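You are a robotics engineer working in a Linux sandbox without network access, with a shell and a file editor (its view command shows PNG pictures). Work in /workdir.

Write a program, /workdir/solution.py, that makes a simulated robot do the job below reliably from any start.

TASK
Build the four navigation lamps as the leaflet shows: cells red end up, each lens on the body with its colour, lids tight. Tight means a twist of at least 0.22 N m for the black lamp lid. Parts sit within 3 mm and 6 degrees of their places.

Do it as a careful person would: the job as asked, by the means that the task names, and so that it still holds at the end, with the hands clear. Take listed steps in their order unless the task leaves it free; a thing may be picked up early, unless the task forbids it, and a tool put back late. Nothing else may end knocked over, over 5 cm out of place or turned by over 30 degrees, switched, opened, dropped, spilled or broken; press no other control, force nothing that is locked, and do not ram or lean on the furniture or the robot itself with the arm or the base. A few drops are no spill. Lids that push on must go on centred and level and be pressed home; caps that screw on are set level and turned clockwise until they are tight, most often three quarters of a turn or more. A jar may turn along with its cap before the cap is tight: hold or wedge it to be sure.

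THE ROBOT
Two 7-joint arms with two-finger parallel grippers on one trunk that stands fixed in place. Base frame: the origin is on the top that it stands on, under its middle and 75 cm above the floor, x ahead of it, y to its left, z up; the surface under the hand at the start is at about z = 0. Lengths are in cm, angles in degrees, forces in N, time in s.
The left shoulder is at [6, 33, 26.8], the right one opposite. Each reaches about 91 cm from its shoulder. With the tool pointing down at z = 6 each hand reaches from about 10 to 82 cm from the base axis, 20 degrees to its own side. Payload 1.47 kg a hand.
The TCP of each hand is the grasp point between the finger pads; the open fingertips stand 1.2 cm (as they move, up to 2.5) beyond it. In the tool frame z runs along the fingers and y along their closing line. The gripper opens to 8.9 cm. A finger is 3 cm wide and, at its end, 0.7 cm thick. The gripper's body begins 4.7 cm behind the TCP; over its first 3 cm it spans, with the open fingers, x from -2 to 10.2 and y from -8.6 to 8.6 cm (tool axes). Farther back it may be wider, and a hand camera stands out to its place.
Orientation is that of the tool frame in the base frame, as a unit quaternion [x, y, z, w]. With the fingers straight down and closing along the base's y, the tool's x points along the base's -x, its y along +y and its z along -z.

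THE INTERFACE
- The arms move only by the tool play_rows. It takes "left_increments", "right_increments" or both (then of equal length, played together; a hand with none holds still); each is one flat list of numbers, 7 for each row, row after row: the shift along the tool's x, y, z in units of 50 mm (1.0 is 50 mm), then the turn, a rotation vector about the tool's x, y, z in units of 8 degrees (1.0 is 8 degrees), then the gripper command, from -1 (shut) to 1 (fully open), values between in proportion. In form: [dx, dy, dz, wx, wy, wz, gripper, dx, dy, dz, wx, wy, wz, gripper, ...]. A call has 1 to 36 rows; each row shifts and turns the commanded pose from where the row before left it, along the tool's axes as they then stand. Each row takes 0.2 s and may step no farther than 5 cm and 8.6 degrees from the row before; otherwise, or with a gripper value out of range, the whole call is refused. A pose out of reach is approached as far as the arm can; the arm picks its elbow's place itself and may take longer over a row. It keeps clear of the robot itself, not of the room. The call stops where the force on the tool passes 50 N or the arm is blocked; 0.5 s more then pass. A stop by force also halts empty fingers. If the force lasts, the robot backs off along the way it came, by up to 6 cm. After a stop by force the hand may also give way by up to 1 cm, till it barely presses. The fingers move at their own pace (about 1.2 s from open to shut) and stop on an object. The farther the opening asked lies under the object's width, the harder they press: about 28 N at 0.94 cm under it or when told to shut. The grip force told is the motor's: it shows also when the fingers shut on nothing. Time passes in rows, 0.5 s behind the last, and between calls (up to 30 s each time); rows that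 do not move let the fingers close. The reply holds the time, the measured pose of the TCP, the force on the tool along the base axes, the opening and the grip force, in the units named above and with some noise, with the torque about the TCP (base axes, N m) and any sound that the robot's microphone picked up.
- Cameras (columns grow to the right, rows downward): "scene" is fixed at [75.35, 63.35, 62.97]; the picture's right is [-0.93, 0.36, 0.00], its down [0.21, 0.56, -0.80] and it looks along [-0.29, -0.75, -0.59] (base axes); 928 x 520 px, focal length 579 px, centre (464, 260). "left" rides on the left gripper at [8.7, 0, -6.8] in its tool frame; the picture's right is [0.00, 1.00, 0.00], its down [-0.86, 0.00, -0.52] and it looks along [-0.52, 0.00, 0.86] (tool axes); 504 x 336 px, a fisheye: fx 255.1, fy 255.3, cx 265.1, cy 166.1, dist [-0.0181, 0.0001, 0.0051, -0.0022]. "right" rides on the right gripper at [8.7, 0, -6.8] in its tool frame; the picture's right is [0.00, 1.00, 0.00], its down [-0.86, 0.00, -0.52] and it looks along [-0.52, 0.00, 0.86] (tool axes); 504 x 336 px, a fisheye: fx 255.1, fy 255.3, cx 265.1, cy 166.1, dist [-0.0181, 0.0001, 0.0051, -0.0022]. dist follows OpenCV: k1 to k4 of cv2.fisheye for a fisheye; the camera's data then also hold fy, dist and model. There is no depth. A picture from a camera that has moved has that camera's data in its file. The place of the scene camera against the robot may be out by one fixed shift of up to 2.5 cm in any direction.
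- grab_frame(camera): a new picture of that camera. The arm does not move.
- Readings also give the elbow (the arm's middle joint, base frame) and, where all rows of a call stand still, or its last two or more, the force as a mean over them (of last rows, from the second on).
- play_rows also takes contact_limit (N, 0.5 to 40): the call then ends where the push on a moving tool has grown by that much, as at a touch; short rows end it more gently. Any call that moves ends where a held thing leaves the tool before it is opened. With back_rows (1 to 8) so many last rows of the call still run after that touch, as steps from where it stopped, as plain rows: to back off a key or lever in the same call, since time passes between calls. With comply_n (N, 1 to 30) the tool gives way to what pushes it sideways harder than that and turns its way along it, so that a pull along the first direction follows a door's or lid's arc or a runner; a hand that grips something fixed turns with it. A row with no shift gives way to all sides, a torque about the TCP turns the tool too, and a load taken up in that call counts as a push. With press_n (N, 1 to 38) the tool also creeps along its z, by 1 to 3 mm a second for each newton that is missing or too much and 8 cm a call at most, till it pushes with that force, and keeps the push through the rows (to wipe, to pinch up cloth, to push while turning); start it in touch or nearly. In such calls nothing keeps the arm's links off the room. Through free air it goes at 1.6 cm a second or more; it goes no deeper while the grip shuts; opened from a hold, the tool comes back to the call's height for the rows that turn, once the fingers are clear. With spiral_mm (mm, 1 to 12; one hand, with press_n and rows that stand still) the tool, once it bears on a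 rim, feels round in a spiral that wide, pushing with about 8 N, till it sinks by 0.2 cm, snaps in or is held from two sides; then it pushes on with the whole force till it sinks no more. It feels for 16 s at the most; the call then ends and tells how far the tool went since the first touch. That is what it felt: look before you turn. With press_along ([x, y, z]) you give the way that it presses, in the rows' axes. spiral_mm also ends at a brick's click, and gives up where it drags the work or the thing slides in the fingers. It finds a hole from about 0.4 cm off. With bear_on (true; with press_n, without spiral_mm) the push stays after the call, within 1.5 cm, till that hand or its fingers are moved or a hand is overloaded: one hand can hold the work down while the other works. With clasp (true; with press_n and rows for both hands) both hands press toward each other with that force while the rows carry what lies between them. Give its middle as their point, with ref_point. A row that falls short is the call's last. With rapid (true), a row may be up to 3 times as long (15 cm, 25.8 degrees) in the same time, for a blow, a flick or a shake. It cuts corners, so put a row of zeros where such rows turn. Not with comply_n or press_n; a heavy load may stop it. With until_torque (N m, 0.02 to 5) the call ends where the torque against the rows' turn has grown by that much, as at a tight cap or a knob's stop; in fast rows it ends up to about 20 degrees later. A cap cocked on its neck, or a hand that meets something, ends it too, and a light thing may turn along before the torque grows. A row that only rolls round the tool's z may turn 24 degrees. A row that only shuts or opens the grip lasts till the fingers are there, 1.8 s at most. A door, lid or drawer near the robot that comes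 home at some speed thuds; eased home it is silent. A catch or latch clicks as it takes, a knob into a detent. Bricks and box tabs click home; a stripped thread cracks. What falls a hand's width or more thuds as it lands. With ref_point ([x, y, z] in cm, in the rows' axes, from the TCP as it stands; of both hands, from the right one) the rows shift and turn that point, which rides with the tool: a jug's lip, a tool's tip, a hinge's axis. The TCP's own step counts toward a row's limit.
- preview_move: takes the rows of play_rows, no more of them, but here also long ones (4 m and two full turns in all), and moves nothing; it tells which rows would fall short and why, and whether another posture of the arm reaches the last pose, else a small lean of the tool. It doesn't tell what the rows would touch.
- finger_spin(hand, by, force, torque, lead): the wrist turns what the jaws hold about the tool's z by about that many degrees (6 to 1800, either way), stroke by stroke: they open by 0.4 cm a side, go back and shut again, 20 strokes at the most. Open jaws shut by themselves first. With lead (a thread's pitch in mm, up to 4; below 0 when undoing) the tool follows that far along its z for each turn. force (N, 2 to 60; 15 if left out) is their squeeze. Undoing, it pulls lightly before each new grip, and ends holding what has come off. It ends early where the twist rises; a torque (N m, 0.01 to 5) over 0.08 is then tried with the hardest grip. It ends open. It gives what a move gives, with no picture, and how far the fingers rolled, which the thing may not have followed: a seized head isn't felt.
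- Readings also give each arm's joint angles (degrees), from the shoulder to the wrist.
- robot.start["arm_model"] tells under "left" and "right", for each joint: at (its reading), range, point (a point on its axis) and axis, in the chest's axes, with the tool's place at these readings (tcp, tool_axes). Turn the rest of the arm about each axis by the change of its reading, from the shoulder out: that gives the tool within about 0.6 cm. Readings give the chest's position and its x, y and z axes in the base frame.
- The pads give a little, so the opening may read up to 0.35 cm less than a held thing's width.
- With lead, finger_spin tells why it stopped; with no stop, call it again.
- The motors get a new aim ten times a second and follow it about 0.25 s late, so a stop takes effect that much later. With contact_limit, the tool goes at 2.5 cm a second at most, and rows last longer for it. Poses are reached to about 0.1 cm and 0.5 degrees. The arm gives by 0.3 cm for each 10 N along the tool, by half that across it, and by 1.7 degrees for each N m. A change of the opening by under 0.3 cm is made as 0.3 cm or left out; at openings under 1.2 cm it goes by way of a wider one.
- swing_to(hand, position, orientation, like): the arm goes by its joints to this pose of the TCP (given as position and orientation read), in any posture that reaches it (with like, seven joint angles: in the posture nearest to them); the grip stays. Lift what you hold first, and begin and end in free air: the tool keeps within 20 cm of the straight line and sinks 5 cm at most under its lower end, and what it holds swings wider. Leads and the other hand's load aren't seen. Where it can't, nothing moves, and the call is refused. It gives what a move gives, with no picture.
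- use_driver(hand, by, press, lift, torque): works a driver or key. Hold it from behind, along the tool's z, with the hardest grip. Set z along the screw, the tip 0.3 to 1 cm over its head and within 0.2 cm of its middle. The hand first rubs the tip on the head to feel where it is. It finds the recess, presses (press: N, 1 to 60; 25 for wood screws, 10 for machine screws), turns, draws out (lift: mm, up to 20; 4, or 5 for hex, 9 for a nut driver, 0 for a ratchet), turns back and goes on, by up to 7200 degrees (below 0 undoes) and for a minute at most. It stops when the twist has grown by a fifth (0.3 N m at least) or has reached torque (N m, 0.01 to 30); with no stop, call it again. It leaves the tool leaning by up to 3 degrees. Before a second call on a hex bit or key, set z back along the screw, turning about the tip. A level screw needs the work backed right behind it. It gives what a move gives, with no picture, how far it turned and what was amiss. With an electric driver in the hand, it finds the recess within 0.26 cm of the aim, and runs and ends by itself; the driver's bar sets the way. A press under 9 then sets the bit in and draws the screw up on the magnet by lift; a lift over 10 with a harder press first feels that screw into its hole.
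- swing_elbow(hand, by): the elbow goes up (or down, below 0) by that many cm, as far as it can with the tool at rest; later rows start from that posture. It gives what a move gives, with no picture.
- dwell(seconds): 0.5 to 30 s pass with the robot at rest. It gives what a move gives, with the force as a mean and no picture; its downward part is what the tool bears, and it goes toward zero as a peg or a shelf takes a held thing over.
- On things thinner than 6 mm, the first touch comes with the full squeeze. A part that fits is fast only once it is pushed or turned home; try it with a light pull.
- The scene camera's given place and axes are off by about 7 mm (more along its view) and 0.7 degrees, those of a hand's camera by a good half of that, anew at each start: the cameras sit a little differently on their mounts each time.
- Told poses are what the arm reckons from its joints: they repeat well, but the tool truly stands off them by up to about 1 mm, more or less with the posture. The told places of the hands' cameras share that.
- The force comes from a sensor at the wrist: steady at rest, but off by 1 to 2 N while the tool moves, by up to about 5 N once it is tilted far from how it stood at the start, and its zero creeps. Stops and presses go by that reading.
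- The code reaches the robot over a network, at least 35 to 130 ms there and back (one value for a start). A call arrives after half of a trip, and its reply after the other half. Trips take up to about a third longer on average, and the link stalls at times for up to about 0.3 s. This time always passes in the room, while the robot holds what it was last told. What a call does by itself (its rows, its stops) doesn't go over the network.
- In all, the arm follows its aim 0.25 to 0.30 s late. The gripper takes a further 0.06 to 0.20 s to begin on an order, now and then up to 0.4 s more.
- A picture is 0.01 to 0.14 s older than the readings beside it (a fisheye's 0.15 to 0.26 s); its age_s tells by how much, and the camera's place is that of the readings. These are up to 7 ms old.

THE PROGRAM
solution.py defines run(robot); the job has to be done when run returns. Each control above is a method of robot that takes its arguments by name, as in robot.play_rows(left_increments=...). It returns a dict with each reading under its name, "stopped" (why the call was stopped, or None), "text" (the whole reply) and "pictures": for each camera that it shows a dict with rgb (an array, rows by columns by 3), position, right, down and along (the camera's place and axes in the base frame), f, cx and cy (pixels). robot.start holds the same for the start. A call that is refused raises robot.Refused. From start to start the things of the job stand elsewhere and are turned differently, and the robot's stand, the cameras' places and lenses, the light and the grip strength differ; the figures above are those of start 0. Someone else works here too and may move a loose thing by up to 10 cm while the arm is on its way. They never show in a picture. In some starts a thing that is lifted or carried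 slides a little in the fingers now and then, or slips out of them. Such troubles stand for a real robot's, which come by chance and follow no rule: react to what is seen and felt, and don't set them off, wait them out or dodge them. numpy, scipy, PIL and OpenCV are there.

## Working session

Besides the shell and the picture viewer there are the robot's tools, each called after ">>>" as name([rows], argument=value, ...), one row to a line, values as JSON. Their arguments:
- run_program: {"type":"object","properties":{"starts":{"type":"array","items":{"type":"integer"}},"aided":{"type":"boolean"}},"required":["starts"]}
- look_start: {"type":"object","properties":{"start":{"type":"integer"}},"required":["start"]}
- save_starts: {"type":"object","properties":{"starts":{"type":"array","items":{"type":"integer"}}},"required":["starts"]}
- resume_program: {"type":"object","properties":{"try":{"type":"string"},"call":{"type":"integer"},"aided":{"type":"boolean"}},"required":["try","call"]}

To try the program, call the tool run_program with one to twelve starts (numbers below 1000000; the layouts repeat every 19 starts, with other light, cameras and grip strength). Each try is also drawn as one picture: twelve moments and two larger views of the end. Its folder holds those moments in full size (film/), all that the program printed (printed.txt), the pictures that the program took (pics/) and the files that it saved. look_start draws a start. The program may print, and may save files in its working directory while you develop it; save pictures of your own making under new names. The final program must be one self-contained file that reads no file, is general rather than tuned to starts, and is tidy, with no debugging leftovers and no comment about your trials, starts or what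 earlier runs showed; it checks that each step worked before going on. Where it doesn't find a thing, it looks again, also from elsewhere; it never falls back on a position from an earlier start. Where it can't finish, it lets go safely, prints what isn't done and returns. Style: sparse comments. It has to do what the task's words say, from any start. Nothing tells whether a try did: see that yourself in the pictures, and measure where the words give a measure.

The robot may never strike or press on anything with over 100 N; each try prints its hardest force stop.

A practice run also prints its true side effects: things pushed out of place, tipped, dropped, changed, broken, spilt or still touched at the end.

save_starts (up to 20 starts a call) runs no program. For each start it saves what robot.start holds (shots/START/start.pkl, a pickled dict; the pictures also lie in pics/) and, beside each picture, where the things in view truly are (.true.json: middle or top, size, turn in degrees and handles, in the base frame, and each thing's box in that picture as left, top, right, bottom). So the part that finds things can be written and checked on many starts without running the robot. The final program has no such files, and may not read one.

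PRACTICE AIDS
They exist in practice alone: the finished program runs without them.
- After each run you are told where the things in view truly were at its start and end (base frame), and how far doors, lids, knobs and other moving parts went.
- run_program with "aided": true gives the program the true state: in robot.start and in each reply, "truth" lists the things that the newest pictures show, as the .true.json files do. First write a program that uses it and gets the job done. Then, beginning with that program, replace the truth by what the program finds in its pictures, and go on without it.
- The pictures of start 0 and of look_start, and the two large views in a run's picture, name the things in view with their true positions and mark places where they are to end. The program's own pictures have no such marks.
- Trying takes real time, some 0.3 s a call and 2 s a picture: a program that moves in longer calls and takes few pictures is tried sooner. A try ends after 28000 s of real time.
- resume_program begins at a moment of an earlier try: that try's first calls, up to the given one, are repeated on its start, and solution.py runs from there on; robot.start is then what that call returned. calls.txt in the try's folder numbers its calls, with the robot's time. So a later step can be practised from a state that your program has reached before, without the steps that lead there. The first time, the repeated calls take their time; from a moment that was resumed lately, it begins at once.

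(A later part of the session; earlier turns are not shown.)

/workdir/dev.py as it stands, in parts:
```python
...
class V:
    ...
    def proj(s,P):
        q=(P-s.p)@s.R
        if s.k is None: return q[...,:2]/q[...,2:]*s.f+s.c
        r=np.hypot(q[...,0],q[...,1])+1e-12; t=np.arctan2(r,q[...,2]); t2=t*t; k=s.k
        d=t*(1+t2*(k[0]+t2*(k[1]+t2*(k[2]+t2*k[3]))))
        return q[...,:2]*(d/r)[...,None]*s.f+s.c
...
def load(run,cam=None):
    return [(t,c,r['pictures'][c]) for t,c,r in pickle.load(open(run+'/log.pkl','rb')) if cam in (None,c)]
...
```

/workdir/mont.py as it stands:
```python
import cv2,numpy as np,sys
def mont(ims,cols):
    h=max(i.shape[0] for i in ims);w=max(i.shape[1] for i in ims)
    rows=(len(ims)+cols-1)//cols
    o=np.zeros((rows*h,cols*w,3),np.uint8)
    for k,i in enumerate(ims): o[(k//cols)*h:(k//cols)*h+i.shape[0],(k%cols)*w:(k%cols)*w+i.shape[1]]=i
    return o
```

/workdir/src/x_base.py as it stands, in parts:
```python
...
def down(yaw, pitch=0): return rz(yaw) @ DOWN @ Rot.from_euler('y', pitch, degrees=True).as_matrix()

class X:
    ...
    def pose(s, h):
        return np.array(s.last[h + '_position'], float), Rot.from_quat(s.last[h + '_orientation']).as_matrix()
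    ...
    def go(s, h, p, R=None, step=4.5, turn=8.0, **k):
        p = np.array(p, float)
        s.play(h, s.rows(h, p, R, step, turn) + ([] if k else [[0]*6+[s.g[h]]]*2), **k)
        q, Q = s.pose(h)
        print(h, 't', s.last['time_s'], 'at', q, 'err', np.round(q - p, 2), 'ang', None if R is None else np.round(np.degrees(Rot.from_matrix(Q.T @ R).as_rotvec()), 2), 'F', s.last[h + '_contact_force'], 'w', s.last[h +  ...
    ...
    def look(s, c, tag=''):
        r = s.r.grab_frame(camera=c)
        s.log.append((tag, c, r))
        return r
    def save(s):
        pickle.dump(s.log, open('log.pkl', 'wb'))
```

View /workdir/v/a.png

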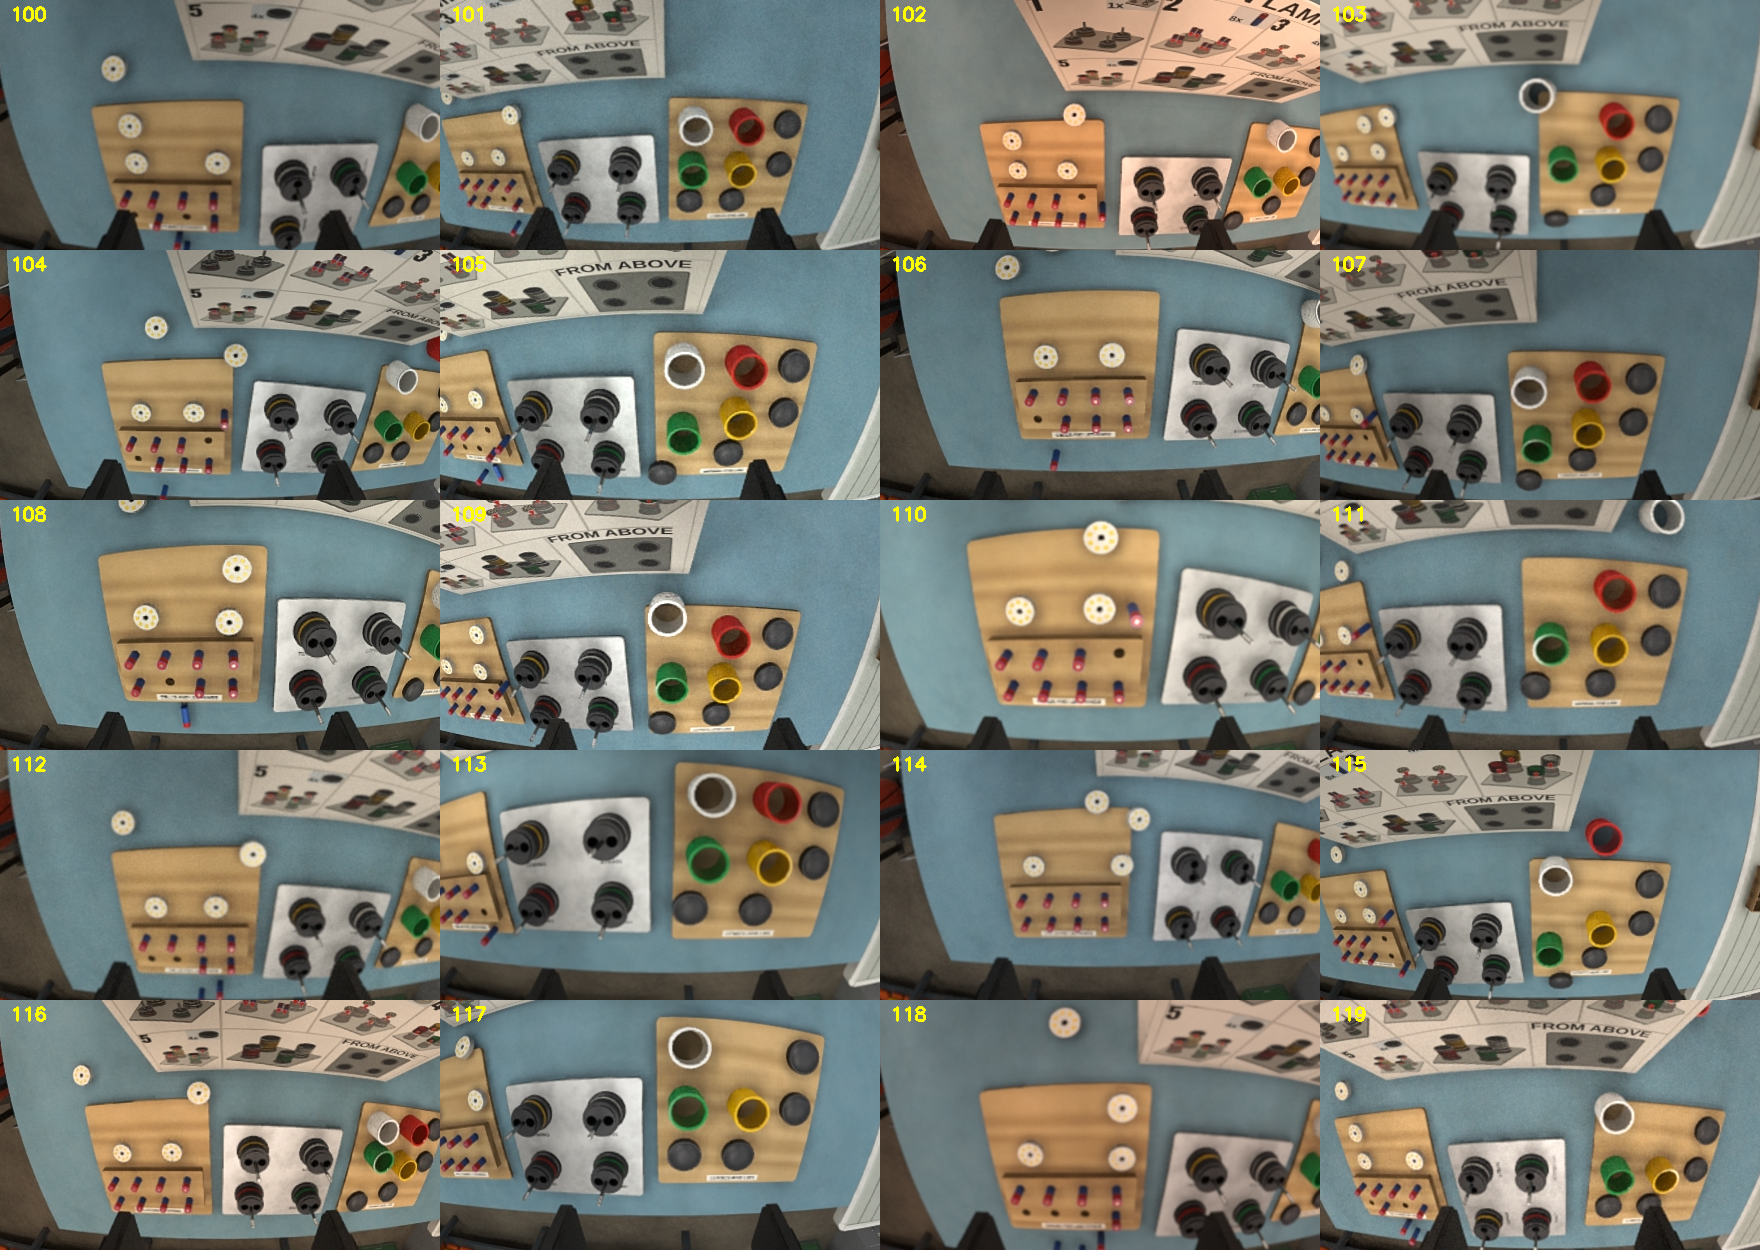

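```bash
cd /workdir
cat > src/x6.py <<'E'
def run(robot):
    x = X(robot)
    def pv(h,path):
        rows=[]; p0,R0=x.pose(h)
        for p,R in path:
            p=np.array(p,float)
            rows+=list(R0.T@(p-p0)/5)+list(np.degrees(Rot.from_matrix(R0.T@R).as_rotvec())/8)+[1.0]; p0,R0=p,R
        t=time.time()
        try: r=robot.preview_move(**{h+'_increments':[float(v) for v in rows]}); print(h,path[-1][0],round(time.time()-t,1),{k:v for k,v in r.items() if k not in('text','pictures')})
        except robot.Refused as e: print('refused',e)
    x.go('left',[40,40,25],down(170)); x.go('right',[45,-20,25],down(-170))
    for p in [[60,8,13],[62,10,13],[63.6,11.7,13]]: pv('right',[([p[0],p[1],18],down(-180)),(p,down(-180))])
    for R in [down(180),down(180,-20),down(180,20),down(90),down(135),down(225)]: pv('left',[([20.8,35.5,14],R),([20.8,35.5,4.8],R)])
    pv('right',[([50,-35,16],down(-180,45)),([50,-35,3],down(-180,45))])
    pv('right',[([50,-35,16],down(-180,-45)),([50,-35,3],down(-180,-45))])
    pv('right',[([40,38,25],down(-180))])
    x.go('left',[24,35.5,14],down(180)); x.go('left',[20.8,35.5,12],down(180)); x.look('scene'); x.look('left')
    x.go('left',[40,40,25],down(180))
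    x.go('right',[60,8,16],down(-180)); x.go('right',[62,10,15],down(-180)); x.look('scene')
    x.save()
E
cat src/x_base.py src/x6.py > solution.py; python3 -c "
from dev import *
for run in ['runs/004_start0','runs/005_start0']:
  o=[]
  for t,c,p in load(run):
    if c=='scene': continue
    m=p['rgb'].astype(float); a=np.log((m[...,0]+4)/(m[...,1]+4)); b=np.log((m[...,2]+4)/(m[...,1]+4))
    k=(a<-.2)&(b>.03)&(b<.3); k[215:]=0
    o.append((int(np.median(m[k][:,1])) if k.sum()>300 else 0,int(m.mean()),int(m[332:,250:280].mean())))
  print(o)
v=V(load('runs/003_start0','scene')[0][2])
for uv in [(506,211),(626,346),(722,315),(752,176)]:
    d=v.R@np.r_[(np.array(uv)-v.c)/v.f,1]; P=v.p-d*v.p[2]/d[2]
    if uv[0]==626: y=P[1]
    if uv[0]==752: P=v.p+d*(y-v.p[1])/d[1]
    print(P.round(1))
"
```

```text
[(115, 78, 53), (114, 95, 39), (116, 101, 150), (124, 105, 60), (115, 89, 58), (116, 91, 116), (118, 98, 109), (121, 99, 160), (101, 91, 121), (123, 81, 71), (123, 90, 83), (122, 100, 34), (126, 104, 102), (109, 102, 123), (104, 103, 117), (98, 90, 122), (112, 98, 118), (111, 96, 129), (95, 88, 96), (89, 89, 85), (121, 101, 83), (105, 86, 85), (116, 93, 100), (110, 79, 87), (109, 87, 104), (114, 88, 92), (115, 87, 105), (107, 83, 97), (114, 82, 93), (122, 84, 90)]
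[(105, 92, 125), (105, 90, 127), (106, 91, 128), (121, 96, 116), (123, 95, 56), (123, 95, 120), (111, 84, 108), (124, 96, 45), (109, 87, 110), (119, 93, 124), (130, 102, 135), (125, 96, 120), (113, 86, 61), (110, 85, 109), (124, 95, 122), (123, 93, 49), (105, 100, 82), (104, 97, 107), (105, 91, 138), (126, 97, 56), (118, 91, 106), (122, 95, 48), (123, 91, 107), (119, 81, 89), (125, 100, 98), (100, 81, 69), (107, 85, 84), (113, 88, 76), (113, 91, 102), (106, 84, 86), (110, 90, 82), (111, 87, 72), (107, 85, 67), (105, 75, 76), (122, 97, 87)]
[ 30.8 -29.1   0. ]
[29.8 13.1  0. ]
[11.3 12.6 -0. ]
[15.4 13.1 26.3]
```

>>> run_program(starts=[5,24])

```text
start 5: the program ran to its end; ended at 22 s after 22 calls; force stops 0; side effects: none; picture: runs/011_start5/film.png
truly, at the start (base frame, cm): lamp rack middle [57.6, 7.2, 5.5], turned -177.0 degrees; blue cell middle [69.7, -17.6, 2.5], turned -164.0 degrees; blue cell middle [60.0, -21.5, 3.4], turned 90.0 degrees; blue cell middle [66.6, -18.8, 2.5], turned -79.0 degrees; blue cell middle [60.0, -11.5, 3.4], turned 90.0 degrees; blue cell middle [55.0, -26.5, 3.4], turned 90.0 degrees; blue cell middle [55.0, -21.5, 3.4], turned 90.0 degrees; blue cell middle [55.0, -16.5, 3.4], turned 90.0 degrees; blue cell middle [55.0, -11.5, 3.4], turned 90.0 degrees; white led ring middle [49.2, -24.0, 1.6], turned 90.0 degrees; white led ring middle [49.2, -10.8, 1.6], turned 141.0 degrees; white led ring middle [42.7, -24.0, 1.6], turned 90.0 degrees; white led ring middle [33.8, -25.8, 0.7], turned 80.0 degrees; yellow lens middle [51.5, 35.0, 3.2], turned 90.0 degrees; white lens middle [40.1, 24.2, 3.2], turned 77.0 degrees; red lens middle [20.8, 35.5, 2.3], turned -58.0 degrees
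truly, at the end (base frame, cm): lamp rack middle [57.6, 7.2, 5.5], turned -177.0 degrees; blue cell middle [69.7, -17.6, 2.5], turned -164.0 degrees; blue cell middle [60.0, -21.5, 3.4], turned 90.0 degrees; blue cell middle [66.6, -18.8, 2.5], turned -79.0 degrees; blue cell middle [60.0, -11.5, 3.4], turned 90.0 degrees; blue cell middle [55.0, -26.5, 3.4], turned 90.0 degrees; blue cell middle [55.0, -21.5, 3.4], turned 90.0 degrees; blue cell middle [55.0, -16.5, 3.4], turned 90.0 degrees; blue cell middle [55.0, -11.5, 3.4], turned 90.0 degrees; white led ring middle [49.2, -24.0, 1.6], turned 90.0 degrees; white led ring middle [49.2, -10.8, 1.6], turned 141.0 degrees; white led ring middle [42.7, -24.0, 1.6], turned 90.0 degrees; white led ring middle [33.8, -25.8, 0.7], turned 80.0 degrees; yellow lens middle [51.5, 35.0, 3.2], turned 90.0 degrees; white lens middle [40.1, 24.2, 3.2], turned 77.0 degrees; red lens middle [20.8, 35.5, 2.3], turned -58.0 degrees
1.0, -11.0, 0.0] degrees about the base axes)'}
left [20.8, 35.5, 4.8] 0.3 {'stopped': None, 'left hand would fall short': 'row 2 (row 2: joint 2, 4 at its end (1 is at the shoulder); short by 3.5 cm and 0.0 degrees; another posture of the arm reaches the last pose)'}
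left [20.8, 35.5, 4.8] 0.1 {'stopped': None, 'every row is in reach': ''}
left [20.8, 35.5, 4.8] 0.3 {'stopped': None, 'left hand would fall short': 'row 1, 2 (row 1: joint 2, 4 at its end (1 is at the shoulder); short by 3.6 cm and 4.0 degrees; no clear posture reaches the last pose from here; it does with the tool turned by [-10.0, 11.0, -4.0] degrees about the base axes)'}
left [20.8, 35.5, 4.8] 0.3 {'stopped': None, 'left hand would fall short': "row 2 (row 2: the arm would meet the robot's body; short by 6.9 cm and 0.0 degrees; no clear posture reaches the last pose from here; it does with the tool turned by [-11.0, 11.0, 0.0] degrees about the base axes)"}
left [20.8, 35.5, 4.8] 0.2 {'stopped': None, 'left hand would fall short': 'row 2 (row 2: joint 2, 4 at its end (1 is at the shoulder); short by 3.5 cm and 0.0 degrees; another posture of the arm reaches the last pose)'}
left [20.8, 35.5, 4.8] 0.3 {'stopped': None, 'left hand would fall short': 'row 2 (row 2: joint 2, 4 at its end (1 is at the shoulder); short by 3.5 cm and 0.0 degrees; another posture of the arm reaches the last pose)'}
right [50, -35, 3] 0.1 {'stopped': None, 'every row is in reach': ''}
right [50, -35, 3] 0.1 {'stopped': None, 'every row is in reach': ''}
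right [40, 38, 25] 0.4 {'stopped': None, 'right hand would fall short': 'row 1 (row 1: the arm is stretched; short by 12.2 cm and 2.0 degrees; no clear posture reaches the last pose from here)'}
left t 13.5 at [23.98 35.51 13.98] err [-0.02  0.01 -0.02] ang [0.11 0.11 0.11] F [0.4, 0.0, 0.0] w 8.89 [ -6 -64  -2 176  -2  68  -6] [-17.91, 30.7, 44.41]
left t 15.3 at [20.85 35.51 12.01] err [0.05 0.01 0.01] ang [ 0.23 -0.    0.  ] F [0.2, 1.6, 0.7] w 8.89 [ 21 -88 -38 180 -38  88  21] [-19.99, 46.51, 31.89]
left t 17.7 at [39.99 39.89 25.08] err [-0.01 -0.11  0.08] ang [-0.46  0.    0.  ] F [0.0, 0.1, 0.2] w 8.89 [ 53 -44 -51 135 -34  79  19] [-1.49, 49.69, 50.3]
right t 20.3 at [60.09  8.   16.12] err [0.09 0.   0.12] ang [-0.11 -0.34 -0.11] F [-0.5, 0.2, -0.2] w 8.89 [39 47 -4 59  3 73 36] [25.6, -17.41, 42.9]
right t 21.5 at [61.94 10.02 15.01] err [-0.06  0.02  0.01] ang [-0.    0.23 -0.11] F [0.0, -0.1, -0.1] w 8.89 [39 60 -3 38  3 82 37] [28.11, -15.69, 36.79]

start 24: the program ran to its end; ended at 22 s after 22 calls; force stops 0; side effects: none; picture: runs/011_start24/film.png
truly, at the start (base frame, cm): lamp rack middle [57.6, 7.2, 5.5], turned -177.0 degrees; blue cell middle [69.7, -17.6, 2.5], turned -164.0 degrees; blue cell middle [60.0, -21.5, 3.4], turned 90.0 degrees; blue cell middle [66.6, -18.8, 2.5], turned -79.0 degrees; blue cell middle [60.0, -11.5, 3.4], turned 90.0 degrees; blue cell middle [55.0, -26.5, 3.4], turned 90.0 degrees; blue cell middle [55.0, -21.5, 3.4], turned 90.0 degrees; blue cell middle [55.0, -16.5, 3.4], turned 90.0 degrees; blue cell middle [55.0, -11.5, 3.4], turned 90.0 degrees; white led ring middle [49.2, -24.0, 1.6], turned 90.0 degrees; white led ring middle [49.2, -10.8, 1.6], turned 141.0 degrees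; white led ring middle [42.7, -24.0, 1.6], turned 90.0 degrees; white led ring middle [33.8, -25.8, 0.7], turned 80.0 degrees; yellow lens middle [51.5, 35.0, 3.2], turned 90.0 degrees; white lens middle [40.1, 24.2, 3.2], turned 77.0 degrees; red lens middle [20.8, 35.5, 2.3], turned -58.0 degrees
truly, at the end (base frame, cm): lamp rack middle [57.6, 7.2, 5.5], turned -177.0 degrees; blue cell middle [69.7, -17.6, 2.5], turned -164.0 degrees; blue cell middle [60.0, -21.5, 3.4], turned 90.0 degrees; blue cell middle [66.6, -18.8, 2.5], turned -79.0 degrees; blue cell middle [60.0, -11.5, 3.4], turned 90.0 degrees; blue cell middle [55.0, -26.5, 3.4], turned 90.0 degrees; blue cell middle [55.0, -21.5, 3.4], turned 90.0 degrees; blue cell middle [55.0, -16.5, 3.4], turned 90.0 degrees; blue cell middle [55.0, -11.5, 3.4], turned 90.0 degrees; white led ring middle [49.2, -24.0, 1.6], turned 90.0 degrees; white led ring middle [49.2, -10.8, 1.6], turned 141.0 degrees; white led ring middle [42.7, -24.0, 1.6], turned 90.0 degrees; white led ring middle [33.8, -25.8, 0.7], turned 80.0 degrees; yellow lens middle [51.5, 35.0, 3.2], turned 90.0 degrees; white lens middle [40.1, 24.2, 3.2], turned 77.0 degrees; red lens middle [20.8, 35.5, 2.3], turned -58.0 degrees
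0, -11.0, 0.0] degrees about the base axes)'}
left [20.8, 35.5, 4.8] 0.3 {'stopped': None, 'left hand would fall short': 'row 2 (row 2: joint 2, 4 at its end (1 is at the shoulder); short by 3.5 cm and 0.0 degrees; another posture of the arm reaches the last pose)'}
left [20.8, 35.5, 4.8] 0.1 {'stopped': None, 'every row is in reach': ''}
left [20.8, 35.5, 4.8] 0.2 {'stopped': None, 'left hand would fall short': 'row 1, 2 (row 1: joint 2, 4 at its end (1 is at the shoulder); short by 3.6 cm and 4.0 degrees; no clear posture reaches the last pose from here; it does with the tool turned by [-10.0, 11.0, -4.0] degrees about the base axes)'}
left [20.8, 35.5, 4.8] 0.3 {'stopped': None, 'left hand would fall short': "row 2 (row 2: the arm would meet the robot's body; short by 7.9 cm and 0.0 degrees; no clear posture reaches the last pose from here; it does with the tool turned by [-11.0, 11.0, 0.0] degrees about the base axes)"}
left [20.8, 35.5, 4.8] 0.3 {'stopped': None, 'left hand would fall short': 'row 2 (row 2: joint 2, 4 at its end (1 is at the shoulder); short by 3.5 cm and 0.0 degrees; another posture of the arm reaches the last pose)'}
left [20.8, 35.5, 4.8] 0.3 {'stopped': None, 'left hand would fall short': 'row 2 (row 2: joint 2, 4 at its end (1 is at the shoulder); short by 3.5 cm and 0.0 degrees; another posture of the arm reaches the last pose)'}
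right [50, -35, 3] 0.1 {'stopped': None, 'every row is in reach': ''}
right [50, -35, 3] 0.1 {'stopped': None, 'every row is in reach': ''}
right [40, 38, 25] 0.4 {'stopped': None, 'right hand would fall short': 'row 1 (row 1: the arm is stretched; short by 12.5 cm and 2.0 degrees; no clear posture reaches the last pose from here)'}
left t 13.9 at [24.06 35.49 14.05] err [ 0.06 -0.01  0.05] ang [0.11 0.34 0.23] F [0.8, 0.6, 0.8] w 8.9 [  6 -65 -16 175 -15  70   5] [-18.1, 37.19, 43.7]
left t 15.6 at [20.71 35.52 11.96] err [-0.09  0.02 -0.04] ang [-0.11 -0.11 -0.34] F [-0.2, 0.7, -0.2] w 8.9 [ 22 -90 -38 181 -39  89  22] [-19.88, 47.0, 30.99]
left t 18.1 at [40.01 40.09 25.02] err [0.01 0.09 0.02] ang [ 0.11 -0.23  0.34] F [0.4, -0.1, -0.3] w 8.9 [ 55 -46 -52 135 -35  79  20] [-1.51, 50.71, 49.59]
right t 20.7 at [59.99  7.94 15.79] err [-0.01 -0.06 -0.21] ang [ 0.23  0.46 -0.  ] F [-0.6, -0.4, 0.0] w 8.9 [32 48 10 58 -8 75 40] [27.12, -18.91, 42.42]
right t 22.0 at [62.09  9.97 15.02] err [ 0.09 -0.03  0.02] ang [ 0.11 -0.23 -0.  ] F [-0.2, -0.1, 0.0] w 8.9 [34 60  9 38 -8 82 40] [28.7, -16.51, 36.82]
```

```bash
cd /workdir; ls runs; cut -c1-700 runs/010_start5/printed.txt
```

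```text
002_start0
003_start0
004_start0
005_start0
006_start0
007_start0
008_start0
009_start0
011_start24
011_start5cut: runs/010_start5/printed.txt: No such file or directory
```

```bash
cd /workdir
cat > grip.py <<'E'
from dev import *
import itertools
Q=pickle.load(open('v/q0.pkl','rb'))
def tip(w): return np.sqrt(5.5**2-(w/2-.9)**2)-3.0
def boxes(w):
    t=tip(w);h=w/2
    f=[(-1.5,1.5,h,h+.75,t-1.4,t),(-1.5,1.5,h,h+1.3,t-3.8,t-1.4),(-1.6,1.6,h,h+2.6,t-6.2,t-3.6),(-1.2,1.2,h+1,h+4.2,-8.5,t-5.6)]
    return f+[(a,b,-d,-c,e,g) for a,b,c,d,e,g in f]+[(-2,2,-4.5,4.5,-8,-4.7),(-3.8,3.8,-5,5,-15,-8),(-7,-3.8,-2,2,-14,-9.5),(7.2,10.2,-1.5,1.5,-8.8,-4.8),(-4.6,4.6,-4.6,4.6,-29,-15)]
def over(v,p,R,w,S,win,n=99,sh=(0,0)):
    m=cv2.resize(v.rgb[win[1]:win[3],win[0]:win[2],::-1],None,fx=S,fy=S,interpolation=cv2.INTER_CUBIC); m=(255*(m/255.)**.7).astype(np.uint8)
    for b in boxes(w)[:n]:
        C=np.array(list(itertools.product(b[:2],b[2:4],b[4:])))
        for i,j in itertools.combinations(range(8),2):
            if bin(i^j).count('1')==1:
                u=(v.proj(np.linspace(C[i],C[j],6)@R.T+p)+sh-win[:2]+.5)*S
                cv2.polylines(m,[u.astype(np.int32)],False,(0,255,255),1)
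    return m
o=[]
v=V(load('runs/003_start0','scene')[0][2]); o.append(over(v,np.array([49.96,-8.03,14.96]),np.diag([1.,-1,-1]),8.9,3,np.array([340,10,540,250])))
v=V(pickle.load(open('shots/16/start.pkl','rb'))['pictures']['scene']); o.append(over(v,np.array([48.75,-43.9,30.31]),np.diag([-1.,1,-1]),8.9,2.4,np.array([50,0,300,300])))
v0=V(load('runs/003_start0','right')[0][2]); Rc=np.c_[[0,1,0],[-.8562,0,-.5168],[-.5168,0,.8562]]
im=[]
for i,w in [(12,4.49),(14,.79)]:
    v=V([l for l in load('runs/003_start0','right')][i][2],Q['right'][:6]); R=v.R0@Rc.T; p=v.p0-R@[8.65,0,-6.75]
    im.append(over(v,p,R,w,2.4,np.array([120,186,410,336]),8))
cv2.imwrite('v/a.png',mont(o+[mont(im,1)],3))
E
python3 grip.py
```

```text
(no output)
```

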